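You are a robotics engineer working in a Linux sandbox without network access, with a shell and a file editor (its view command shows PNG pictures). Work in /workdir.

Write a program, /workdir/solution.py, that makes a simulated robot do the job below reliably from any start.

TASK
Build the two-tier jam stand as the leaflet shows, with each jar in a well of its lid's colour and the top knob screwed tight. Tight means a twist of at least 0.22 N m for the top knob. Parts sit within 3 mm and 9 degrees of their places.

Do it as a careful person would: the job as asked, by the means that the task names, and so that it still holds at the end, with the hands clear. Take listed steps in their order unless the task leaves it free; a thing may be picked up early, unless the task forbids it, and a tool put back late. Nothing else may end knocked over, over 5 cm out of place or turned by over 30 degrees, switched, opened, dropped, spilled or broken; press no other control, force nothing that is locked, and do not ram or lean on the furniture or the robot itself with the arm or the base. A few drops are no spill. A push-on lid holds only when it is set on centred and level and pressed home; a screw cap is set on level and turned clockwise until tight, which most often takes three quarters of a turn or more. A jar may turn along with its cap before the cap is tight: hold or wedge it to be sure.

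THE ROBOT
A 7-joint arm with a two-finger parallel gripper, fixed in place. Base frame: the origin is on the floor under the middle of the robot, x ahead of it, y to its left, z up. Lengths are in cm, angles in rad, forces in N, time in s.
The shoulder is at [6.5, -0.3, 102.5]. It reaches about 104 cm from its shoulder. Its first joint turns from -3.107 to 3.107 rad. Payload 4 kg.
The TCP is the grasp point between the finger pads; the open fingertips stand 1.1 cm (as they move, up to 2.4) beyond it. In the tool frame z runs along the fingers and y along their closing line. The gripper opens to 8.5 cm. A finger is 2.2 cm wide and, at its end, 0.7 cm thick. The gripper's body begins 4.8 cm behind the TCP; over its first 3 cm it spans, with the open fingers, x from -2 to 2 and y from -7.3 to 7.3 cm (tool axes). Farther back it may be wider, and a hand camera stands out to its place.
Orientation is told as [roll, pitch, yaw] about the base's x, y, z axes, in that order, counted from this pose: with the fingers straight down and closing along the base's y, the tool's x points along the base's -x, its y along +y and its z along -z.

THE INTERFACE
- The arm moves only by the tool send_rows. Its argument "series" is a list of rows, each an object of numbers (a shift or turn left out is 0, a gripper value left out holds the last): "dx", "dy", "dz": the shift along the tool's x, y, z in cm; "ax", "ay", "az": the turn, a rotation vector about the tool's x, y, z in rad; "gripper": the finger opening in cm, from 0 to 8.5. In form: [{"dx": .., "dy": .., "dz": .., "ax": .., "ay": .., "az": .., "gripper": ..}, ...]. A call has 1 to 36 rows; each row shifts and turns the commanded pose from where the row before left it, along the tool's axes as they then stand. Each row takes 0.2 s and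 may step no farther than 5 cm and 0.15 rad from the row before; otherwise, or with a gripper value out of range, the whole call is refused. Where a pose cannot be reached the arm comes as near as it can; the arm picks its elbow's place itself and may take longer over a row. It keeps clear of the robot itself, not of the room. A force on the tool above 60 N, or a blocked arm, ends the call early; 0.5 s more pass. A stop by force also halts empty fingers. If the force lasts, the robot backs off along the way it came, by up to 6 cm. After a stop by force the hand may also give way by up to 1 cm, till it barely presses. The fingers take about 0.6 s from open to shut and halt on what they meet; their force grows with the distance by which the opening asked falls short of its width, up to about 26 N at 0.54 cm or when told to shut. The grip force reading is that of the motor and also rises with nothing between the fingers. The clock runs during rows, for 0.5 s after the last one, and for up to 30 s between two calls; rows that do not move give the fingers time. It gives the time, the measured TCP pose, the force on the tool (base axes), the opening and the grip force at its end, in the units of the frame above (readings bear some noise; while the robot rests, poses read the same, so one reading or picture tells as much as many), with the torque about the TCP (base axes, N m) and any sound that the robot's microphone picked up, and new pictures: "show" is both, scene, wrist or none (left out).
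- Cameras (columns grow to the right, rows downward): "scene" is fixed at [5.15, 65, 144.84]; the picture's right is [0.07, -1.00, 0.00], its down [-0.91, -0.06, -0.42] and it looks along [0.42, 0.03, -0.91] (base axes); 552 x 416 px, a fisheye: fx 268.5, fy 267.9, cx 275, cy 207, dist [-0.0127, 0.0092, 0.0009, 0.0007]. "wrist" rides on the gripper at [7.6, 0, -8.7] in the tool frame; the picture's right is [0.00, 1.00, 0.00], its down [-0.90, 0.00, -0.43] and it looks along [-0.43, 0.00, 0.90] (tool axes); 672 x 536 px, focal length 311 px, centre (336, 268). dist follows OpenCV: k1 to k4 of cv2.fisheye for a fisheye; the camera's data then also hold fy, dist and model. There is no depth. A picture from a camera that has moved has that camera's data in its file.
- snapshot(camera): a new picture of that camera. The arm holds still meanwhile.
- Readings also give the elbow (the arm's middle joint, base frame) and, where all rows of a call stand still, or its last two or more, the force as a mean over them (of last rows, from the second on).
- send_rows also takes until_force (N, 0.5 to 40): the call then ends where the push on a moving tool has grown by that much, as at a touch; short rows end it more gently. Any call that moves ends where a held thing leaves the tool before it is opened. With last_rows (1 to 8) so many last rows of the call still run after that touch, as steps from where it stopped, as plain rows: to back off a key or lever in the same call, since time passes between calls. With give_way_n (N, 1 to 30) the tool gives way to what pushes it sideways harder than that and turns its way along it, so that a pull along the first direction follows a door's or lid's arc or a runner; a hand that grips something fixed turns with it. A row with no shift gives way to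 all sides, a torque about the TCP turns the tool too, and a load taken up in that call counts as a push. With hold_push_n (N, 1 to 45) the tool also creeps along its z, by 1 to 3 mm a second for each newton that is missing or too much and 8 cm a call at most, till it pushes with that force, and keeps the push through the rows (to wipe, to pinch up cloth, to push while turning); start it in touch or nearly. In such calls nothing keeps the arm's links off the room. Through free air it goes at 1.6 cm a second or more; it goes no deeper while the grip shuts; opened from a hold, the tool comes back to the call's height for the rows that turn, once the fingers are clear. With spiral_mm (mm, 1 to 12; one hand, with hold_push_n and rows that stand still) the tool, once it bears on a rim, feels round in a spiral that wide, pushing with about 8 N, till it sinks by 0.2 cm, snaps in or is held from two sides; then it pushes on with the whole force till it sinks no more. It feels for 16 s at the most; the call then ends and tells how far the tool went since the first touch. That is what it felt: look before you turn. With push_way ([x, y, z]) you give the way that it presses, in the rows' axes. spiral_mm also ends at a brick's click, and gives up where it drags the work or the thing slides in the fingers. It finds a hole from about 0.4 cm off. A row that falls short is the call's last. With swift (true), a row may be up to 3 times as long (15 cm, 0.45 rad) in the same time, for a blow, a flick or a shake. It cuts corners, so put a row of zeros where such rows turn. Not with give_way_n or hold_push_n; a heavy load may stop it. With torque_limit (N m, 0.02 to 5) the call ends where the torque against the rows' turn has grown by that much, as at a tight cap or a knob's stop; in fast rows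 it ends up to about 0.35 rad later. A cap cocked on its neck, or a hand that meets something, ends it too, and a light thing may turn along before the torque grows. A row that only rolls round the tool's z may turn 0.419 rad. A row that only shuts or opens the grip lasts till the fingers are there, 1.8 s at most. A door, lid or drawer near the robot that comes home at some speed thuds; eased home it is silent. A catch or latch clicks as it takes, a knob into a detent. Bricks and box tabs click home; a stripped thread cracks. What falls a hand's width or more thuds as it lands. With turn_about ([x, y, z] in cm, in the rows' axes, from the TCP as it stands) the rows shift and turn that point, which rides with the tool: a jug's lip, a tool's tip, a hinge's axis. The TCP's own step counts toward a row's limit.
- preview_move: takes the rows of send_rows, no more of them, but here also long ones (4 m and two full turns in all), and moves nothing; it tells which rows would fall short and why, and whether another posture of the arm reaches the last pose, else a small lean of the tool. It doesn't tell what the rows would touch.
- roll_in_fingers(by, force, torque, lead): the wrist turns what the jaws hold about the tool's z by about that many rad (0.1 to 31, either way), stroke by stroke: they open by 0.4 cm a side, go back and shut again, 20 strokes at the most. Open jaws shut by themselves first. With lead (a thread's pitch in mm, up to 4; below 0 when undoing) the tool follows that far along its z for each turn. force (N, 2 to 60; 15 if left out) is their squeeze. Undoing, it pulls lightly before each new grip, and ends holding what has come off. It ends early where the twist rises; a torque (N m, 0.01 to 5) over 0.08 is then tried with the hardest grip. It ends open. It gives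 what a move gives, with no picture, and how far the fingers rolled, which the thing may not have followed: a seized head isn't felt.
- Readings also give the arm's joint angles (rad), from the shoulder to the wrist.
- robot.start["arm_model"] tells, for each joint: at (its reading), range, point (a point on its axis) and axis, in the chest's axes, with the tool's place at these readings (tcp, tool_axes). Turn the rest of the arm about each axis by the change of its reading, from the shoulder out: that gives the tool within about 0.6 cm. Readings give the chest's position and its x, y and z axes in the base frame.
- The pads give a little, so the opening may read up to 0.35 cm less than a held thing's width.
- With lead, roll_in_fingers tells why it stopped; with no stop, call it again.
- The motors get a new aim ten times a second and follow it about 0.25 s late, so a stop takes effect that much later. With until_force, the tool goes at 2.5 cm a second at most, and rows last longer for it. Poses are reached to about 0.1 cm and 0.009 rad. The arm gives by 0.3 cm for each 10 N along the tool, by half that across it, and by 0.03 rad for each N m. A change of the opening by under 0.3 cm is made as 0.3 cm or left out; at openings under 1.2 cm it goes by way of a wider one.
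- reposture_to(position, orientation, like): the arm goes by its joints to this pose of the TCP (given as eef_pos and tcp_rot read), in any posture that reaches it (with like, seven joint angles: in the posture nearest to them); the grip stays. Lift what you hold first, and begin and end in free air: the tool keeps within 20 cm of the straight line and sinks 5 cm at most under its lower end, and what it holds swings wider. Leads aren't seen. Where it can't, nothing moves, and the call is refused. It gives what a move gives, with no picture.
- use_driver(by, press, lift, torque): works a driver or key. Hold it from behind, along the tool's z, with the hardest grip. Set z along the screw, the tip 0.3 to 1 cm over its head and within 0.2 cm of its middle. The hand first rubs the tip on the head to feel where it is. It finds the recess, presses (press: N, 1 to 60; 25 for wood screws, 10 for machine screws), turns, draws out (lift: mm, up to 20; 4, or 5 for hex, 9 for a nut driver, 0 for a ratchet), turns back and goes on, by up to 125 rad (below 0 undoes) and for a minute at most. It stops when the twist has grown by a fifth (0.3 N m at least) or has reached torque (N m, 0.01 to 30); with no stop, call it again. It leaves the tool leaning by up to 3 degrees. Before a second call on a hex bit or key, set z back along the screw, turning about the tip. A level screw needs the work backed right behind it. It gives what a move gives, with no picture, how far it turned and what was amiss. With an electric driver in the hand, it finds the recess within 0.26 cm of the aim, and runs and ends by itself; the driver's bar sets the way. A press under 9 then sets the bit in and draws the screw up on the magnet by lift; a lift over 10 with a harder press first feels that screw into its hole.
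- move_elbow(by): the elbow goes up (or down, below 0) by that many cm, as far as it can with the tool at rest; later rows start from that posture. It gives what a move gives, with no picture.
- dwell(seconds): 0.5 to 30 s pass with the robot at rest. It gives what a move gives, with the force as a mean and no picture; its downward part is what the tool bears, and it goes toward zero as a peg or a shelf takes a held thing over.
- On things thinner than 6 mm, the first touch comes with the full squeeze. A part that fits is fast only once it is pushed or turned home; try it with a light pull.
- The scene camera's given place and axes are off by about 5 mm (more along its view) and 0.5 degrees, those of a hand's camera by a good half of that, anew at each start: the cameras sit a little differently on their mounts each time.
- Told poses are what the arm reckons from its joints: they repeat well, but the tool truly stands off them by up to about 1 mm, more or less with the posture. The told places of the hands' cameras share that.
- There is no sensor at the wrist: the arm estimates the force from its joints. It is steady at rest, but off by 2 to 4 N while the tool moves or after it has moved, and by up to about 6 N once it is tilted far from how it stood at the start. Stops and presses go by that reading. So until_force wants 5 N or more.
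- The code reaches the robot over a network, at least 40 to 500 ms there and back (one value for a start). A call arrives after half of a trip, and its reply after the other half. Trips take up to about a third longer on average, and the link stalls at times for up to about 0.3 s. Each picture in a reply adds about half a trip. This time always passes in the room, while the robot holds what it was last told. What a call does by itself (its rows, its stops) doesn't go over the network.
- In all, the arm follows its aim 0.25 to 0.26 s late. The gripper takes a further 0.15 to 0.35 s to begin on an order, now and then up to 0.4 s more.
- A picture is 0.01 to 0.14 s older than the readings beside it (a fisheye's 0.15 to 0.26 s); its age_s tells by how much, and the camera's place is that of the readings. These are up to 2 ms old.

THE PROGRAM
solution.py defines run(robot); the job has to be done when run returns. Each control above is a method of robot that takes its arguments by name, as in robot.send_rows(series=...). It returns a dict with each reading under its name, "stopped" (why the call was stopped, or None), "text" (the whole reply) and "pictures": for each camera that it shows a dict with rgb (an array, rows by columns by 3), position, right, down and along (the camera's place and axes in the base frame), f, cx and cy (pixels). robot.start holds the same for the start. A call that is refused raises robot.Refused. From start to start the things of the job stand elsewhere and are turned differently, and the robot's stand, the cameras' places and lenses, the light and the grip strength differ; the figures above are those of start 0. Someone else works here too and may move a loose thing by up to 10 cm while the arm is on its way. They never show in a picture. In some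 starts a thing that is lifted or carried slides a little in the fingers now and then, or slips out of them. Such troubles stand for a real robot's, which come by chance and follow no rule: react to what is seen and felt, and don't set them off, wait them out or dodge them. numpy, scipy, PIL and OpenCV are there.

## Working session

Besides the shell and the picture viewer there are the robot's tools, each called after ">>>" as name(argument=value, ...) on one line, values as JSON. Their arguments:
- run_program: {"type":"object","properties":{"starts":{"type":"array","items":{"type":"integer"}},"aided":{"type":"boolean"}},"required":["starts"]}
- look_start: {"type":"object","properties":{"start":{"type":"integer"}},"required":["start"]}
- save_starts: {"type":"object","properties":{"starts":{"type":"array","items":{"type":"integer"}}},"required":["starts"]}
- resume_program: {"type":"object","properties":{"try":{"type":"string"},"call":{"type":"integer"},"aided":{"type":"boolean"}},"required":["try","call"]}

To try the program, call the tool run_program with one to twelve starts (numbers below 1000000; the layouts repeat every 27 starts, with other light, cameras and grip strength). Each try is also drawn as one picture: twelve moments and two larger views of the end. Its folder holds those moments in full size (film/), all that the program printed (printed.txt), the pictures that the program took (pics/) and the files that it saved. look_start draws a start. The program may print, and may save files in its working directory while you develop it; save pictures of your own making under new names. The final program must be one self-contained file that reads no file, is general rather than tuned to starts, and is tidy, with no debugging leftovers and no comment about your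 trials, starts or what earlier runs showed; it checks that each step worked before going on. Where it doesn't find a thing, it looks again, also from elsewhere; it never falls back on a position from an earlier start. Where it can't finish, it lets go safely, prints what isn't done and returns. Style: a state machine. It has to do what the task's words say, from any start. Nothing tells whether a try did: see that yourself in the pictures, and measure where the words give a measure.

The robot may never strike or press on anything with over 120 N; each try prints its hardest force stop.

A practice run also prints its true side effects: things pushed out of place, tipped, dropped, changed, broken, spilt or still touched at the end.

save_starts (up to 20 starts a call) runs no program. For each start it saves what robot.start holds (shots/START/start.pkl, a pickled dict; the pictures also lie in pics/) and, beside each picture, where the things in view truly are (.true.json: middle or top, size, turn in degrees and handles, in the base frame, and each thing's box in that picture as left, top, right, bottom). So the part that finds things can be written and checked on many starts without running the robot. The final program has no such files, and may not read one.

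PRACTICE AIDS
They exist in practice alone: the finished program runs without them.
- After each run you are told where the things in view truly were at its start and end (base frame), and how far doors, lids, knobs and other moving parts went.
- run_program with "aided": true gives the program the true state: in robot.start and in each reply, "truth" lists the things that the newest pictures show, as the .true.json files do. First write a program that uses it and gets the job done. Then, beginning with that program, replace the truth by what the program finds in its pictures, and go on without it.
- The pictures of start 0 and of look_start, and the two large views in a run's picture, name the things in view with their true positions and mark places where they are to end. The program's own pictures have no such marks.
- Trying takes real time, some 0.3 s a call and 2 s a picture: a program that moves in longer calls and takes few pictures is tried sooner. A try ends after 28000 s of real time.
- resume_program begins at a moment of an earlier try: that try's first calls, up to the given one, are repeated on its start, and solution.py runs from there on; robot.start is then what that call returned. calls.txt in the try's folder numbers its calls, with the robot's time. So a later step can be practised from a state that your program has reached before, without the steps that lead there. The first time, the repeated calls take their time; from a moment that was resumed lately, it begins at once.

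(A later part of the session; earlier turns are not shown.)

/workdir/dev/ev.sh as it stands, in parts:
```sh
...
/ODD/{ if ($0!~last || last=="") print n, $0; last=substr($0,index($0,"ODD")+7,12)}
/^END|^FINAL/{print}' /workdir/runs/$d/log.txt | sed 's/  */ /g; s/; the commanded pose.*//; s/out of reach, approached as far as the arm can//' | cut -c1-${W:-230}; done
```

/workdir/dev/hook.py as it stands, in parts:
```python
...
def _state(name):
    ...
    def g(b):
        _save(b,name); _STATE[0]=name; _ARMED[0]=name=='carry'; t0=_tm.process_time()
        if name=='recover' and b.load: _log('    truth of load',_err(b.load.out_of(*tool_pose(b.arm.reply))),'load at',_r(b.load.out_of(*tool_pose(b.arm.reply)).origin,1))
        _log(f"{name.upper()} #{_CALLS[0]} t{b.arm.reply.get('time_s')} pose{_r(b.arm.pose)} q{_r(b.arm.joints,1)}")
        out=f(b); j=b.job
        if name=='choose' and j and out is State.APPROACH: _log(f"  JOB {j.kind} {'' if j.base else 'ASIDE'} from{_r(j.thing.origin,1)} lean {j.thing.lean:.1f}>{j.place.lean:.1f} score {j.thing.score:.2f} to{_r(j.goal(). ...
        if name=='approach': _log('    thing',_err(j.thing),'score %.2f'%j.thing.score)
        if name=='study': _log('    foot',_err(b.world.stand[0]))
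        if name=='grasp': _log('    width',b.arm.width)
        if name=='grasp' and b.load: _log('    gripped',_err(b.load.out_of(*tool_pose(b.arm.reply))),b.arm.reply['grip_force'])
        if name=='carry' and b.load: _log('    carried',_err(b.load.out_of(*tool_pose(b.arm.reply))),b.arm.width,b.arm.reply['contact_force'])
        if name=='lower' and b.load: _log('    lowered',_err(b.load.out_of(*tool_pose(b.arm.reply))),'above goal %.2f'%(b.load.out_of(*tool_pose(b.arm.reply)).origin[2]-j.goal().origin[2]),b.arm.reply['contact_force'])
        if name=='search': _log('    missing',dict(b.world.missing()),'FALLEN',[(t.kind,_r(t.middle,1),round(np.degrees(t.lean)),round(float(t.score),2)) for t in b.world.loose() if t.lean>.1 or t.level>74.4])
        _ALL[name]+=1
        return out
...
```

>>> run_program(starts=[7,12,14,15,16,17,18,19], aided=true)

```text
start 7: the program ran to its end; ended at 1379 s after 448 calls; force stops 0; side effects: none; picture: runs/028_start7/film.png
truly, at the start (base frame, cm): jam stand foot middle [55.9, 52.1, 84.3], turned -114.0 degrees; large tier middle [37.9, 72.2, 75.4], turned -124.0 degrees; small tier middle [89.0, 27.6, 75.4], turned 109.0 degrees; strawberry jam jar middle [76.4, -3.3, 76.1], turned 171.0 degrees; marmalade jar middle [64.4, 21.1, 76.1], turned 58.0 degrees; strawberry jam jar middle [40.3, 46.6, 76.1], turned -10.0 degrees; marmalade jar middle [54.5, 25.5, 76.1], turned 126.0 degrees; strawberry jam jar middle [59.5, 15.4, 76.1], turned -136.0 degrees; marmalade jar middle [68.7, 34.9, 76.1], turned 27.0 degrees; strawberry jam jar middle [66.0, 11.3, 76.1], turned 89.0 degrees; marmalade jar middle [96.9, 7.6, 76.1], turned 146.0 degrees; grape jelly jar middle [43.4, 37.9, 76.1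], turned -83.0 degrees; grape jelly jar middle [72.9, 5.3, 76.1], turned -89.0 degrees; grape jelly jar middle [62.8, 30.2, 76.1], turned 139.0 degrees; grape jelly jar middle [72.5, 23.8, 76.1], turned -35.0 degrees; short black sleeve middle [15.8, 57.4, 75.0], turned 11.0 degrees
truly, at the end (base frame, cm): 
CARRY: INJECTED row 8: the held thing left the tool
The black sleeve has slipped out of the fingers.
CARRY: INJECTED row 20: the held thing left the tool
The large tier has slipped out of the fingers.
Not done: not on the stand: 4 x red jar, 4 x orange jar, 4 x purple jar, 1 x large tier, 1 x small tier, 1 x brass sleeve, 1 x green sleeve, 1 x washer, 1 x top knob; the knob is not tight
end {'study': 2, 'grasp': 9, 'lower': 7, 'recover': 2, 'search': 7}

start 12: the program ran to its end; ended at 2158 s after 812 calls; force stops 0; side effects: none; picture: runs/028_start12/film.png
truly, at the start (base frame, cm): jam stand foot middle [64.8, 27.6, 84.3], turned -96.0 degrees; large tier middle [62.2, 55.5, 75.4], turned -94.0 degrees; small tier middle [62.4, -1.2, 75.4], turned -83.0 degrees; strawberry jam jar middle [35.5, -14.5, 76.1], turned 134.0 degrees; marmalade jar middle [69.9, -20.4, 76.1], turned -62.0 degrees; strawberry jam jar middle [50.7, 33.7, 76.1], turned -5.0 degrees; marmalade jar middle [50.0, 17.3, 76.1], turned -178.0 degrees; strawberry jam jar middle [66.5, 13.0, 76.1], turned -8.0 degrees; marmalade jar middle [59.4, -16.9, 76.1], turned -111.0 degrees; strawberry jam jar middle [45.2, -30.7, 76.1], turned -141.0 degrees; marmalade jar middle [38.1, 16.6, 76.1], turned 112.0 degrees; grape jelly jar middle [36.5, 7.8, 76.1], turned 161.0 degrees; grape jelly jar middle [49.8, 7.4, 76.1], turned 77.0 degrees; grape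 jelly jar middle [50.8, -0.9, 76.1], turned -91.0 degrees; grape jelly jar middle [44.9, -7.2, 76.1], turned -106.0 degrees; short black sleeve middle [46.3, 66.3, 75.0], turned -94.0 degrees
truly, at the end (base frame, cm): large tier middle [59.2, 30.7, 79.4], turned -75.0 degrees; small tier middle [59.2, 30.7, 87.4], turned -73.0 degrees; strawberry jam jar middle [61.4, 22.3, 80.8], turned 179.0 degrees; marmalade jar middle [55.0, 23.2, 80.8], turned -17.0 degrees; strawberry jam jar middle [56.9, 39.1, 80.8], turned -12.0 degrees; marmalade jar middle [63.5, 38.3, 80.8], turned -171.0 degrees; strawberry jam jar middle [67.6, 33.0, 80.8], turned 26.0 degrees; marmalade jar middle [51.7, 35.0, 80.8], turned -57.0 degrees; strawberry jam jar middle [50.9, 28.4, 80.8], turned -41.0 degrees; marmalade jar middle [66.8, 26.4, 80.8], turned 113.0 degrees; grape jelly jar middle [57.8, 35.4, 88.8], turned -135.0 degrees; grape jelly jar middle [64.0, 32.1, 88.8], turned 95.0 degrees; grape jelly jar middle [60.7, 25.9, 88.8], turned -33.0 degrees; grape jelly jar middle [54.5, 29.2, 88.8], turned -65.0 degrees; green sleeve middle [59.2, 30.7, 90.5], turned 168.0 degrees; thick washer middle [59.3, 30.7, 92.6], turned -15.0 degrees
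CARRY: INJECTED row 19: the held thing left the tool
The black sleeve has slipped out of the fingers.
CARRY: INJECTED row 10: the held thing left the tool
The red jar has slipped out of the fingers.
CARRY: INJECTED row 6: the held thing left the tool
The orange jar has slipped out of the fingers.
CARRY: INJECTED row 12: the held thing left the tool
The orange jar has slipped out of the fingers.
CARRY: stopped in row 5: the held thing left the tool; the commanded pose is now the measured one
The red jar has slipped out of the fingers.
CARRY: INJECTED row 7: the held thing left the tool
The brass sleeve has slipped out of the fingers.
CARRY: INJECTED row 9: the held thing left the tool
The small tier has slipped out of the fingers.
CARRY: stopped in row 18: the held thing left the tool; the commanded pose is now the measured one
The washer has slipped out of the fingers.
The stand is built, with each jar in its well and the knob tight.
end {'study': 2, 'grasp': 32, 'lower': 24, 'recover': 8, 'search': 9, 'inspect': 3, 'tighten': 11}

start 14: the program ran to its end; ended at 1537 s after 661 calls; force stops 0; side effects: none; picture: runs/028_start14/film.png
truly, at the start (base frame, cm): jam stand foot middle [49.3, 53.4, 84.3], turned -150.0 degrees; large tier middle [28.1, 65.9, 75.4], turned -47.0 degrees; small tier middle [67.4, 41.6, 75.4], turned -8.0 degrees; strawberry jam jar middle [64.4, 19.7, 76.1], turned -137.0 degrees; marmalade jar middle [72.9, 22.7, 76.1], turned 133.0 degrees; strawberry jam jar middle [55.4, 29.8, 76.1], turned -108.0 degrees; marmalade jar middle [52.6, 21.2, 76.1], turned -25.0 degrees; strawberry jam jar middle [48.6, 36.5, 76.1], turned -134.0 degrees; marmalade jar middle [40.4, 33.2, 76.1], turned 118.0 degrees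; strawberry jam jar middle [67.6, 10.1, 76.1], turned 87.0 degrees; marmalade jar middle [87.7, 34.0, 76.1], turned -19.0 degrees; grape jelly jar middle [45.7, 28.0, 76.1], turned 154.0 degrees; grape jelly jar middle [79.8, 15.4, 76.1], turned 152.0 degrees; grape jelly jar middle [76.5, 8.9, 76.1], turned 83.0 degrees; grape jelly jar middle [72.0, 4.0, 76.1], turned 154.0 degrees; short black sleeve middle [6.0, 66.9, 75.0], turned -180.0 degrees
truly, at the end (base frame, cm): jam stand foot middle [42.7, 51.6, 84.3], turned -144.0 degrees; large tier middle [42.7, 51.6, 79.4], turned -55.0 degrees; small tier middle [68.1, 18.1, 75.4], turned 1.0 degrees; strawberry jam jar middle [37.8, 58.7, 80.8], turned -109.0 degrees; marmalade jar middle [34.2, 53.1, 80.9], turned 177.0 degrees; strawberry jam jar middle [46.2, 48.9, 80.8], turned -40.0 degrees; marmalade jar middle [51.3, 50.1, 80.8], turned -1.0 degrees; strawberry jam jar middle [49.9, 56.6, 80.7], turned -152.0 degrees; marmalade jar middle [44.1, 60.2, 80.8], turned -86.0 degrees; strawberry jam jar middle [47.9, 44.5, 80.8], turned 127.0 degrees; marmalade jar middle [41.3, 43.0, 80.8], turned 10.0 degrees; grape jelly jar middle [54.0, 31.9, 76.1], turned 152.0 degrees; grape jelly jar middle [79.8, 15.4, 76.1], turned 152.0 degrees; grape jelly jar middle [76.5, 8.9, 76.1], turned 83.0 degrees; grape jelly jar middle [72.0, 4.0, 76.1], turned 154.0 degrees; long brass sleeve middle [11.3, 70.8, 76.6], turned -147.0 degrees
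CARRY: INJECTED row 11: the held thing left the tool
The large tier has slipped out of the fingers.
CARRY: INJECTED row 16: the held thing left the tool
The orange jar has slipped out of the fingers.
CARRY: INJECTED row 14: the held thing left the tool
The orange jar has slipped out of the fingers.
CARRY: INJECTED row 17: the held thing left the tool
The red jar has slipped out of the fingers.
CARRY: INJECTED row 14: the held thing left the tool
The red jar has slipped out of the fingers.
Not done: not on the stand: 1 x red jar, 4 x purple jar, 1 x small tier, 1 x brass sleeve, 1 x green sleeve, 1 x washer, 1 x top knob; the knob is not tight; not all jars were seen in their wells
end {'study': 3, 'grasp': 28, 'lower': 24, 'find_stand': 1, 'recover': 5, 'search': 11}

start 15: the program ran to its end; ended at 2174 s after 813 calls; force stops 0; side effects: none; picture: runs/028_start15/film.png
truly, at the start (base frame, cm): jam stand foot middle [53.9, 41.9, 84.3], turned -128.0 degrees; large tier middle [28.9, 55.4, 75.4], turned 170.0 degrees; small tier middle [72.8, 17.7, 75.4], turned -139.0 degrees; strawberry jam jar middle [66.1, -9.6, 76.1], turned -66.0 degrees; marmalade jar middle [89.5, 15.1, 76.1], turned 116.0 degrees; strawberry jam jar middle [40.5, 19.9, 76.1], turned 32.0 degrees; marmalade jar middle [63.9, 0.4, 76.1], turned -96.0 degrees; strawberry jam jar middle [48.5, 17.5, 76.1], turned 39.0 degrees; marmalade jar middle [32.2, 24.8, 76.1], turned 32.0 degrees; strawberry jam jar middle [44.6, 11.3, 76.1], turned -105.0 degrees; marmalade jar middle [85.3, 5.9, 76.1], turned -23.0 degrees; grape jelly jar middle [56.4, 14.8, 76.1], turned 112.0 degrees; grape jelly jar middle [80.6, -13.5, 76.1], turned 98.0 degrees; grape jelly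 jar middle [65.5, 33.6, 76.1], turned 123.0 degrees; grape jelly jar middle [57.0, 24.5, 76.1], turned -114.0 degrees; short black sleeve middle [41.5, 32.3, 75.0], turned 173.0 degrees
truly, at the end (base frame, cm): large tier middle [53.9, 41.9, 79.4], turned 142.0 degrees; small tier middle [53.9, 41.8, 87.4], turned -131.0 degrees; strawberry jam jar middle [48.6, 35.1, 80.8], turned -97.0 degrees; marmalade jar middle [55.0, 33.3, 80.8], turned 148.0 degrees; strawberry jam jar middle [59.3, 48.7, 80.8], turned 92.0 degrees; marmalade jar middle [52.9, 50.5, 80.8], turned -64.0 degrees; strawberry jam jar middle [60.7, 36.5, 80.8], turned 4.0 degrees; marmalade jar middle [62.6, 42.9, 80.8], turned 149.0 degrees; strawberry jam jar middle [47.0, 47.1, 80.8], turned -88.0 degrees; marmalade jar middle [45.3, 40.8, 80.8], turned 34.0 degrees; grape jelly jar middle [57.8, 38.6, 88.8], turned 164.0 degrees; grape jelly jar middle [50.7, 38.2, 88.8], turned 149.0 degrees; grape jelly jar middle [50.2, 45.1, 88.8], turned 93.0 degrees; grape jelly jar middle [57.2, 45.7, 88.8], turned -129.0 degrees; green sleeve middle [54.0, 41.9, 90.5], turned 83.0 degrees; thick washer middle [53.9, 41.9, 92.6], turned 176.0 degrees
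CARRY: INJECTED row 13: the held thing left the tool
The large tier has slipped out of the fingers.
CARRY: INJECTED row 19: the held thing left the tool
The red jar has slipped out of the fingers.
CARRY: INJECTED row 19: the held thing left the tool
The orange jar has slipped out of the fingers.
CARRY: INJECTED row 11: the held thing left the tool
The orange jar has slipped out of the fingers.
CARRY: INJECTED row 13: the held thing left the tool
The red jar has slipped out of the fingers.
CARRY: INJECTED row 16: the held thing left the tool
The small tier has slipped out of the fingers.
CARRY: INJECTED row 16: the held thing left the tool
The purple jar has slipped out of the fingers.
CARRY: INJECTED row 5: the held thing left the tool
CARRY: INJECTED row 20: the held thing left the tool
The top knob has slipped out of the fingers.
The stand is built, with each jar in its well and the knob tight.
end {'study': 1, 'grasp': 33, 'lower': 25, 'recover': 9, 'search': 8, 'inspect': 3, 'tighten': 12}

start 16: the program ran to its end; ended at 2175 s after 703 calls; force stops 0; side effects: js long on the floor; picture: runs/028_start16/film.png
truly, at the start (base frame, cm): jam stand foot middle [35.1, 45.9, 84.3], turned -39.0 degrees; large tier middle [12.5, 68.3, 75.4], turned 130.0 degrees; small tier middle [52.7, 40.2, 75.4], turned 50.0 degrees; strawberry jam jar middle [59.3, 12.7, 76.1], turned -49.0 degrees; marmalade jar middle [59.4, 25.8, 76.1], turned -45.0 degrees; strawberry jam jar middle [43.0, 30.5, 76.1], turned 139.0 degrees; marmalade jar middle [37.6, 22.1, 76.1], turned 118.0 degrees; strawberry jam jar middle [44.1, 57.3, 76.1], turned -1.0 degrees; marmalade jar middle [19.2, 38.5, 76.1], turned -42.0 degrees; strawberry jam jar middle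 [48.6, 14.9, 76.1], turned 56.0 degrees; marmalade jar middle [74.4, 26.6, 76.1], turned -121.0 degrees; grape jelly jar middle [28.2, 35.0, 76.1], turned -110.0 degrees; grape jelly jar middle [59.5, 3.8, 76.1], turned -23.0 degrees; grape jelly jar middle [70.6, 47.2, 76.1], turned 170.0 degrees; grape jelly jar middle [68.2, 11.4, 76.1], turned 122.0 degrees; short black sleeve middle [4.4, 53.1, 75.0], turned 95.0 degrees
truly, at the end (base frame, cm): jam stand foot middle [35.1, 45.9, 84.3], turned -39.0 degrees; large tier middle [35.1, 45.9, 79.4], turned -129.0 degrees; small tier middle [58.0, 40.1, 75.4], turned 38.0 degrees; strawberry jam jar middle [29.6, 39.2, 80.8], turned 26.0 degrees; marmalade jar middle [26.5, 45.0, 80.8], turned -5.0 degrees; strawberry jam jar middle [40.6, 52.5, 80.8], turned 143.0 degrees; marmalade jar middle [43.7, 46.7, 80.8], turned 93.0 degrees; strawberry jam jar middle [28.3, 51.4, 80.8], turned -5.0 degrees; marmalade jar middle [34.2, 54.5, 80.8], turned -74.0 degrees; strawberry jam jar middle [41.7, 40.4, 80.8], turned 88.0 degrees; marmalade jar middle [35.9, 37.3, 80.8], turned -91.0 degrees; grape jelly jar middle [50.1, 24.1, 76.1], turned -139.0 degrees; grape jelly jar middle [59.5, 3.8, 76.1], turned -23.0 degrees; grape jelly jar middle [70.6, 47.2, 76.1], turned 170.0 degrees; grape jelly jar middle [68.2, 11.4, 76.1], turned 122.0 degrees; long brass sleeve middle [22.9, 14.0, 1.2], turned 106.0 degrees
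CARRY: INJECTED row 19: the held thing left the tool
The black sleeve has slipped out of the fingers.
CARRY: INJECTED row 8: the held thing left the tool
The orange jar has slipped out of the fingers.
CARRY: INJECTED row 14: the held thing left the tool
The orange jar has slipped out of the fingers.
CARRY: INJECTED row 16: the held thing left the tool
The red jar has slipped out of the fingers.
CARRY: INJECTED row 12: the held thing left the tool
The brass sleeve has slipped out of the fingers.
Not done: not on the stand: 4 x purple jar, 1 x small tier, 1 x brass sleeve, 1 x green sleeve, 1 x washer, 1 x top knob; the knob is not tight
end {'study': 1, 'grasp': 20, 'lower': 15, 'recover': 5, 'search': 10, 'inspect': 1}

start 17: the program ran to its end; ended at 2276 s after 838 calls; force stops 0; side effects: js jar8 was dropped, not set down; js long was dropped, not set down; js jar5 was dropped, not set down; js knob was dropped, not set down; picture: runs/028_start17/film.png
truly, at the start (base frame, cm): jam stand foot middle [50.6, 34.3, 84.3], turned 131.0 degrees; large tier middle [20.3, 62.4, 75.4], turned 33.0 degrees; small tier middle [65.4, 23.5, 75.4], turned -44.0 degrees; strawberry jam jar middle [55.1, 2.9, 76.1], turned -163.0 degrees; marmalade jar middle [81.4, -3.6, 76.1], turned -142.0 degrees; strawberry jam jar middle [31.3, 25.3, 76.1], turned -37.0 degrees; marmalade jar middle [40.1, 22.4, 76.1], turned 174.0 degrees; strawberry jam jar middle [53.6, 49.4, 76.1], turned 50.0 degrees; marmalade jar middle [49.4, 18.1, 76.1], turned -72.0 degrees; strawberry jam jar middle [52.2, 11.2, 76.1], turned 147.0 degrees; marmalade jar middle [64.6, 1.2, 76.1], turned -61.0 degrees; grape jelly jar middle [60.3, 8.8, 76.1], turned -174.0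 degrees; grape jelly jar middle [70.9, 10.9, 76.1], turned -127.0 degrees; grape jelly jar middle [81.1, 21.5, 76.1], turned 177.0 degrees; grape jelly jar middle [70.4, -8.0, 76.1], turned 133.0 degrees; short black sleeve middle [37.8, 39.0, 75.0], turned 90.0 degrees
truly, at the end (base frame, cm): large tier middle [50.6, 34.4, 79.4], turned 40.0 degrees; small tier middle [50.6, 34.3, 87.4], turned 42.0 degrees; strawberry jam jar middle [43.9, 28.9, 80.8], turned -159.0 degrees; marmalade jar middle [42.0, 35.2, 80.8], turned -95.0 degrees; strawberry jam jar middle [56.1, 27.7, 80.8], turned -69.0 degrees; marmalade jar middle [59.2, 33.5, 80.8], turned -173.0 degrees; strawberry jam jar middle [57.4, 39.9, 80.8], turned 44.0 degrees; marmalade jar middle [51.3, 43.0, 80.8], turned -114.0 degrees; strawberry jam jar middle [45.1, 41.1, 80.8], turned 149.0 degrees; marmalade jar middle [49.8, 25.7, 80.8], turned -4.0 degrees; grape jelly jar middle [54.2, 37.7, 88.8], turned -130.0 degrees; grape jelly jar middle [53.9, 30.7, 88.8], turned -134.0 degrees; grape jelly jar middle [47.3, 38.1, 88.8], turned 172.0 degrees; grape jelly jar middle [47.0, 31.0, 88.8], turned 178.0 degrees; green sleeve middle [50.6, 34.4, 90.5], turned 147.0 degrees; thick washer middle [50.7, 34.4, 92.6], turned 4.0 degrees
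CARRY: INJECTED row 15: the held thing left the tool
The black sleeve has slipped out of the fingers.
CARRY: INJECTED row 10: the held thing left the tool
The large tier has slipped out of the fingers.
CARRY: INJECTED row 10: the held thing left the tool
The red jar has slipped out of the fingers.
CARRY: INJECTED row 11: the held thing left the tool
The orange jar has slipped out of the fingers.
CARRY: INJECTED row 12: the held thing left the tool
The orange jar has slipped out of the fingers.
CARRY: INJECTED row 11: the held thing left the tool
The brass sleeve has slipped out of the fingers.
CARRY: INJECTED row 20: the held thing left the tool
The small tier has slipped out of the fingers.
CARRY: INJECTED row 20: the held thing left the tool
The purple jar has slipped out of the fingers.
CARRY: INJECTED row 12: the held thing left the tool
The purple jar has slipped out of the fingers.
CARRY: INJECTED row 7: the held thing left the tool
The washer has slipped out of the fingers.
CARRY: INJECTED row 19: the held thing left the tool
The top knob has slipped out of the fingers.
The stand is built, with each jar in its well and the knob tight.
end {'study': 1, 'grasp': 33, 'recover': 11, 'search': 11, 'lower': 24, 'inspect': 3, 'tighten': 12}

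start 18: the program ran to its end; ended at 2690 s after 946 calls; force stops 0; side effects: none; picture: runs/028_start18/film.png
truly, at the start (base frame, cm): jam stand foot middle [49.3, 30.6, 84.3], turned -55.0 degrees; large tier middle [27.3, 52.5, 75.4], turned -54.0 degrees; small tier middle [67.3, 20.6, 75.4], turned -63.0 degrees; strawberry jam jar middle [63.9, -8.6, 76.1], turned -100.0 degrees; marmalade jar middle [79.1, 0.5, 76.1], turned 15.0 degrees; strawberry jam jar middle [42.8, 18.8, 76.1], turned 115.0 degrees; marmalade jar middle [48.4, -0.4, 76.1], turned -118.0 degrees; strawberry jam jar middle [60.4, 38.0, 76.1], turned 92.0 degrees; marmalade jar middle [55.5, -11.0, 76.1], turned 174.0 degrees; strawberry jam jar middle [73.4, -3.8, 76.1], turned -75.0 degrees; marmalade jar middle [51.6, 14.2, 76.1], turned -26.0 degrees; grape jelly jar middle [32.2, 20.2, 76.1], turned 156.0 degrees; grape jelly jar middle [68.5, 3.0, 76.1], turned 52.0 degrees; grape jelly jar middle [60.4, 7.4, 76.1], turned 17.0 degrees; grape jelly jar middle [76.7, 9.9, 76.1], turned -16.0 degrees; short black sleeve middle [20.6, 32.0, 75.0], turned 80.0 degrees
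truly, at the end (base frame, cm): large tier middle [49.5, 30.7, 79.4], turned -146.0 degrees; small tier middle [49.4, 30.6, 87.4], turned 31.0 degrees; strawberry jam jar middle [54.3, 23.4, 80.8], turned -64.0 degrees; marmalade jar middle [47.8, 22.1, 80.8], turned 41.0 degrees; strawberry jam jar middle [56.7, 35.4, 80.8], turned 139.0 degrees; marmalade jar middle [57.9, 28.9, 80.8], turned -78.0 degrees; strawberry jam jar middle [44.5, 37.8, 80.8], turned 86.0 degrees; marmalade jar middle [40.9, 32.3, 80.8], turned -130.0 degrees; strawberry jam jar middle [42.3, 25.8, 80.8], turned -82.0 degrees; marmalade jar middle [51.1, 39.2, 80.8], turned 16.0 degrees; grape jelly jar middle [53.6, 33.2, 88.8], turned 154.0 degrees; grape jelly jar middle [52.0, 26.4, 88.8], turned 48.0 degrees; grape jelly jar middle [46.9, 34.9, 88.8], turned 78.0 degrees; grape jelly jar middle [45.2, 28.1, 88.8], turned 11.0 degrees; green sleeve middle [49.4, 30.6, 90.5], turned -160.0 degrees; thick washer middle [49.5, 30.7, 92.6], turned -146.0 degrees
CARRY: INJECTED row 11: the held thing left the tool
The black sleeve has slipped out of the fingers.
SEARCH: there is no free route
CARRY: INJECTED row 5: the held thing left the tool
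The large tier has slipped out of the fingers.
CARRY: INJECTED row 17: the held thing left the tool
The orange jar has slipped out of the fingers.
CARRY: INJECTED row 5: the held thing left the tool
The orange jar has slipped out of the fingers.
CARRY: INJECTED row 12: the held thing left the tool
CARRY: INJECTED row 6: the held thing left the tool
The red jar has slipped out of the fingers.
CARRY: INJECTED row 10: the held thing left the tool
The purple jar has slipped out of the fingers.
CARRY: INJECTED row 9: the held thing left the tool
CARRY: INJECTED row 13: the held thing left the tool
The top knob has slipped out of the fingers.
The stand is built, with each jar in its well and the knob tight.
end {'study': 1, 'grasp': 32, 'lower': 25, 'recover': 10, 'search': 11, 'inspect': 3, 'tighten': 11}

start 19: the program ran to its end; ended at 2725 s after 850 calls; force stops 0; side effects: js knob on the floor; picture: runs/028_start19/film.png
truly, at the start (base frame, cm): jam stand foot middle [59.2, 8.1, 84.3], turned -84.0 degrees; large tier middle [53.3, 36.6, 75.4], turned -85.0 degrees; small tier middle [73.0, -15.0, 75.4], turned -76.0 degrees; strawberry jam jar middle [61.3, -42.2, 76.1], turned 80.0 degrees; marmalade jar middle [60.1, -24.5, 76.1], turned -139.0 degrees; strawberry jam jar middle [73.7, 7.5, 76.1], turned -176.0 degrees; marmalade jar middle [42.7, -14.4, 76.1], turned -66.0 degrees; strawberry jam jar middle [58.2, -5.8, 76.1], turned 33.0 degrees; marmalade jar middle [80.7, -28.8, 76.1], turned -176.0 degrees; strawberry jam jar middle [55.6, -35.8, 76.1], turned -148.0 degrees; marmalade jar middle [47.2, -22.5, 76.1], turned 111.0 degrees; grape jelly jar middle [47.2, -4.4, 76.1], turned -65.0 degrees; grape jelly jar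 middle [47.4, -35.5, 76.1], turned -112.0 degrees; grape jelly jar middle [74.5, -0.6, 76.1], turned -86.0 degrees; grape jelly jar middle [52.1, -14.5, 76.1], turned 74.0 degrees; short black sleeve middle [38.6, 13.0, 75.0], turned -66.0 degrees
truly, at the end (base frame, cm): large tier middle [59.2, 8.1, 79.4], turned -84.0 degrees; small tier middle [59.2, 8.1, 87.4], turned 5.0 degrees; strawberry jam jar middle [50.5, 7.2, 80.8], turned 171.0 degrees; marmalade jar middle [64.7, 14.9, 80.8], turned -91.0 degrees; marmalade jar middle [65.9, 2.6, 80.8], turned -27.0 degrees; marmalade jar middle [53.7, 1.3, 80.8], turned -167.0 degrees; strawberry jam jar middle [60.0, -0.5, 80.8], turned -113.0 degrees; marmalade jar middle [52.5, 13.6, 80.8], turned 156.0 degrees; grape jelly jar middle [64.1, 8.6, 88.8], turned -65.0 degrees; grape jelly jar middle [54.1, 7.6, 88.8], turned -62.0 degrees; grape jelly jar middle [58.8, 13.0, 88.8], turned -11.0 degrees; grape jelly jar middle [59.7, 3.2, 88.8], turned 125.0 degrees; green sleeve middle [59.2, 8.2, 90.5], turned 59.0 degrees; thick washer middle [59.2, 8.2, 92.6], turned 41.0 degrees
CARRY: INJECTED row 10: the held thing left the tool
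The black sleeve has slipped out of the fingers.
CARRY: INJECTED row 18: the held thing left the tool
The large tier has slipped out of the fingers.
CARRY: INJECTED row 10: the held thing left the tool
The small tier has slipped out of the fingers.
CARRY: INJECTED row 8: the held thing left the tool
The green sleeve has slipped out of the fingers.
CARRY: INJECTED row 14: the held thing left the tool
The washer has slipped out of the fingers.
CARRY: INJECTED row 18: the held thing left the tool
The top knob has slipped out of the fingers.
SEARCH: there is no free route
Not done: not on the stand: 1 x top knob; the knob is not tight
end {'study': 1, 'grasp': 29, 'lower': 22, 'recover': 7, 'search': 10, 'inspect': 2}
```

```bash
cd /workdir && cp -r runs/028_* keep/ && du -sh keep; df -h . | tail -1; for s in 7 12 14 15 16 17 18 19; do echo "== $s"; awk '/JOB/{if(p){print "      next:",$0; p=0}; job=$2" "$3} /left the tool/{r=$0; sub(/.*row /,"",r); sub(/:.*/,"",r)} /truth of load/{print job, "row",r, $0} /missing \{.*FALLEN/{if($0!~/missing \{\} FALLEN \[\]/)print "     ",$0}' runs/028_start$s/log.txt | sed 's/  */ /g; s/truth of load//' | cut -c1-190; done
```

```text
2.6G	keep
/dev/vda        252G  8.4G   73G  11% /
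== 7
black sleeve row 8  err[2.28, -5.36, 8.75] tilt 90/0.2 load at [15.9, 57.1, 82.9]
 missing {} FALLEN [('black sleeve', [13.6, 62.4, 75.2], 90, 0.72)]
large tier row 20  n/a load at [40.8, 60.6, 87.5]
 missing {'red jar': 1, 'large tier': 1} FALLEN []
 missing {'red jar': 1, 'large tier': 1} FALLEN []
 missing {'red jar': 1, 'large tier': 1} FALLEN []
 missing {'red jar': 1, 'large tier': 1} FALLEN []
 missing {'red jar': 1, 'large tier': 1} FALLEN []
 missing {'red jar': 1, 'large tier': 1} FALLEN []
== 12
black sleeve row 19  err[0.01, -3.28, 6.77] tilt 90/0.2 load at [48.8, 44.3, 81.0]
 missing {} FALLEN [('black sleeve', [48.8, 47.5, 75.2], 90, 0.8)]
 missing {} FALLEN [('black sleeve', [48.8, 47.5, 75.2], 90, 0.8)]
red jar row 10  err[-0.5, 4.12, 9.02] tilt 0/0.2 load at [66.7, 16.0, 83.0]
orange jar row 6  err[0.97, -0.6, 8.53] tilt 0/0.1 load at [50.0, 17.2, 82.5]
orange jar row 12  err[2.66, -0.98, 9.0] tilt 0/0.4 load at [42.3, 17.0, 83.0]
red jar row 5  err[-0.97, 0.33, 7.03] tilt 0/0.2 load at [43.9, 46.0, 81.0]
brass sleeve row 7  n/a load at [57.9, 12.0, 85.4]
small tier row 9  err[-0.02, -0.08, 13.66] tilt 0/0.5 dyaw 0.4 load at [62.4, -1.3, 87.7]
washer from[38.4, row 18  n/a load at [41.0, 43.0, 75.0]
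== 14
large tier row 11  err[-0.57, -3.01, 6.46] tilt 3/0.3 dyaw -1.5 load at [26.3, 58.0, 81.1]
orange jar row 16  err[-0.62, 7.88, 9.02] tilt 90/0.2 load at [37.1, 44.5, 83.0]
 missing {} FALLEN [('orange jar', [37.7, 36.6, 76.1], 90, 0.68)]
orange jar row 14  err[2.07, 0.02, 7.76] tilt 0/0.4 load at [30.9, 64.6, 81.8]
red jar row 17  err[-0.44, -1.0, 10.96] tilt 0/0.4 load at [48.4, 37.5, 85.0]
red jar row 14  err[-3.25, 2.9, 3.69] tilt 3/0.6 load at [42.1, 45.0, 82.9]
== 15
large tier row 13  err[0.86, -1.4, 5.52] tilt 0/0.1 dyaw -3.9 load at [35.1, 44.4, 79.5]
red jar row 19  err[-5.16, 4.12, 9.04] tilt 90/0.4 load at [59.3, 33.5, 83.0]
 missing {} FALLEN [('red jar', [64.4, 29.5, 76.1], 90, 0.68)]
orange jar row 19  err[12.79, -1.5, 8.99] tilt 90/0.6 load at [49.6, 31.0, 83.0]
 missing {} FALLEN [('orange jar', [36.7, 32.6, 76.1], 90, 0.66)]
orange jar row 11  err[-1.88, 2.24, 5.39] tilt 0/0.6 load at [82.4, 18.8, 79.4]
red jar row 13  err[-2.89, 1.68, 1.02] tilt 0/0.5 load at [54.7, 5.2, 75.0]
small tier row 16  err[-2.37, 1.82, 13.95] tilt 0/0.6 dyaw 2.1 load at [67.7, 20.2, 87.9]
purple jar row 16  err[1.68, -0.56, 11.16] tilt 0/0.1 load at [57.7, 24.7, 85.2]
purple jar row 5  err[-0.07, 0.04, 2.09] tilt 0/0.4 load at [58.1, 24.8, 76.1]
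top knob row 20  n/a load at [49.7, 25.8, 93.4]
 missing {} FALLEN [('top knob', [47.9, 25.2, 75.6], 90, 0.61)]
== 16
black sleeve row 19  err[2.57, -1.2, 9.0] tilt 0/0.3 load at [21.8, 43.6, 83.0]
orange jar row 8  err[1.87, -0.62, 8.96] tilt 0/0.5 load at [19.3, 38.7, 83.0]
orange jar row 14  err[3.54, 1.3, 8.94] tilt 0/0.7 load at [42.1, 30.5, 82.9]
red jar row 16  err[1.41, 0.5, 9.41] tilt 0/0.6 load at [41.8, 26.5, 83.4]
brass sleeve row 12  n/a load at [25.8, 27.2, 88.1]
 missing {'brass sleeve': 1} FALLEN []
 missing {'brass sleeve': 1} FALLEN []
 missing {'brass sleeve': 1} FALLEN []
 missing {'brass sleeve': 1} FALLEN []
 missing {'brass sleeve': 1} FALLEN []
 missing {'brass sleeve': 1} FALLEN []
== 17
black sleeve row 15  err[6.24, -2.98, 7.64] tilt 90/0.5 load at [46.1, 32.6, 81.8]
 missing {} FALLEN [('black sleeve', [39.9, 35.6, 75.2], 90, 0.77)]
large tier row 10  err[0.01, -0.03, 9.08] tilt 0/0.5 dyaw 0.7 load at [20.8, 61.5, 83.1]
red jar row 10  err[-0.94, -1.94, 8.98] tilt 0/0.4 load at [54.7, 46.6, 83.0]
orange jar row 11  err[-2.42, 1.91, 11.02] tilt 0/0.2 load at [48.5, 19.7, 85.0]
orange jar row 12  err[0.97, 1.93, 9.0] tilt 0/0.6 load at [62.4, 4.8, 83.0]
brass sleeve row 11  n/a load at [28.5, 41.3, 88.0]
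small tier row 20  err[-0.01, -0.05, 4.33] tilt 0/0.2 dyaw 0.1 load at [67.3, 21.7, 78.3]
purple jar row 20  err[0.11, -3.33, 16.6] tilt 0/0.2 load at [67.2, 20.0, 90.6]
purple jar row 12  err[1.19, -1.19, 8.53] tilt 0/0.3 load at [63.9, 27.0, 82.5]
washer from[-4.3, row 7  n/a load at [0.7, 56.4, 74.9]
top knob row 19  n/a load at [46.8, 17.5, 93.4]
 missing {} FALLEN [('top knob', [40.1, 16.8, 75.8], 180, 0.63)]
== 18
black sleeve row 11  err[6.52, 1.72, 5.35] tilt 90/0.3 load at [28.9, 30.4, 79.5]
 missing {'black sleeve': 1} FALLEN []
 missing {'black sleeve': 1} FALLEN []
 missing {'black sleeve': 1} FALLEN []
large tier row 5  err[-0.01, -0.16, 7.54] tilt 0/0.1 dyaw 0.2 load at [27.3, 52.3, 81.5]
orange jar row 17  err[0.86, 3.69, 8.96] tilt 0/0.8 load at [57.8, 20.8, 83.0]
orange jar row 5  err[-0.0, -1.2, 7.7] tilt 0/0.1 load at [48.4, -0.5, 81.7]
red jar row 12  err[-0.96, -0.3, 1.0] tilt 0/1.1 load at [51.4, 5.9, 75.0]
red jar row 6  err[0.14, 3.12, 3.99] tilt 0/1.3 load at [52.3, 11.3, 78.0]
purple jar row 10  err[-3.74, -0.23, 2.47] tilt 0/0.4 load at [67.4, 11.1, 76.5]
green sleeve row 9  n/a load at [17.5, 43.9, 75.0]
top knob row 13  n/a load at [40.9, 42.8, 84.9]
 missing {} FALLEN [('top knob', [45.7, 52.5, 75.8], 180, 0.67)]
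== 19
black sleeve row 10  n/a load at [46.0, 11.9, 79.5]
large tier row 18  err[-1.59, -2.79, 7.03] tilt 0/0.2 dyaw -12.4 load at [48.3, 27.1, 81.0]
small tier row 10  err[0.14, 0.18, 14.14] tilt 0/0.2 dyaw -0.7 load at [72.9, -15.0, 88.1]
green sleeve row 8  n/a load at [59.9, -13.9, 86.7]
 missing {} FALLEN [('green sleeve', [69.2, -13.7, 75.2], 90, 0.7)]
washer from[35.2, row 14  n/a load at [42.4, 28.4, 76.6]
top knob row 18  n/a load at [48.2, 6.7, 89.8]
 missing {'top knob': 1} FALLEN []
 missing {'top knob': 1} FALLEN []
 missing {'top knob': 1} FALLEN []
 missing {'top knob': 1} FALLEN []
 missing {'top knob': 1} FALLEN []
```

```bash
cd /workdir && ls && wc -l src/* && cat build.sh && ls keep runs | head -80
```

```text
build.sh
dev
keep
log.txt
pics
runs
shots
solution.py
src
src_v15
src_v16
src_v17
src_v18
start0
   180 src/a_base.py
   245 src/b_parts.py
   472 src/c_vision.py
   297 src/d_world.py
   571 src/e_planner.py
    99 src/f_arm.py
   472 src/g_task.py
  2336 total
#!/bin/sh
cd /workdir; cat src/[a-z]_*.py > solution.py; for f in "$@"; do cat dev/$f.py >> solution.py; done; python -c "import solution" && wc -l solution.py
keep:
014_start0
015_start2
015_start3
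015_start4
023_start2
024_start0
024_start2
025_start3
025_start4
025_start5
025_start6
026_start10
026_start11
026_start12
026_start13
026_start14
026_start7
026_start8
026_start9
028_start12
028_start14
028_start15
028_start16
028_start17
028_start18
028_start19
028_start7

runs:
003_start4
004_start0
005_start1
006_start1
007_start1
008_start0
009_start10
009_start13
009_start15
009_start19
009_start2
009_start7
010_start0
010_start15
010_start7
011_start3
011_start5
012_start0
013_start1
013_start11
013_start12
013_start16
013_start20
013_start21
013_start25
013_start4
014_start0
014_start1
015_start0
015_start1
015_start2
015_start3
015_start4
015_start5
016_start2
016_start3
016_start4
016_start5
017_start3
018_start3
019_start3
020_start5
021_start5
022_start5
023_start0
023_start2
024_start0
024_start2
025_start3
025_start4
```

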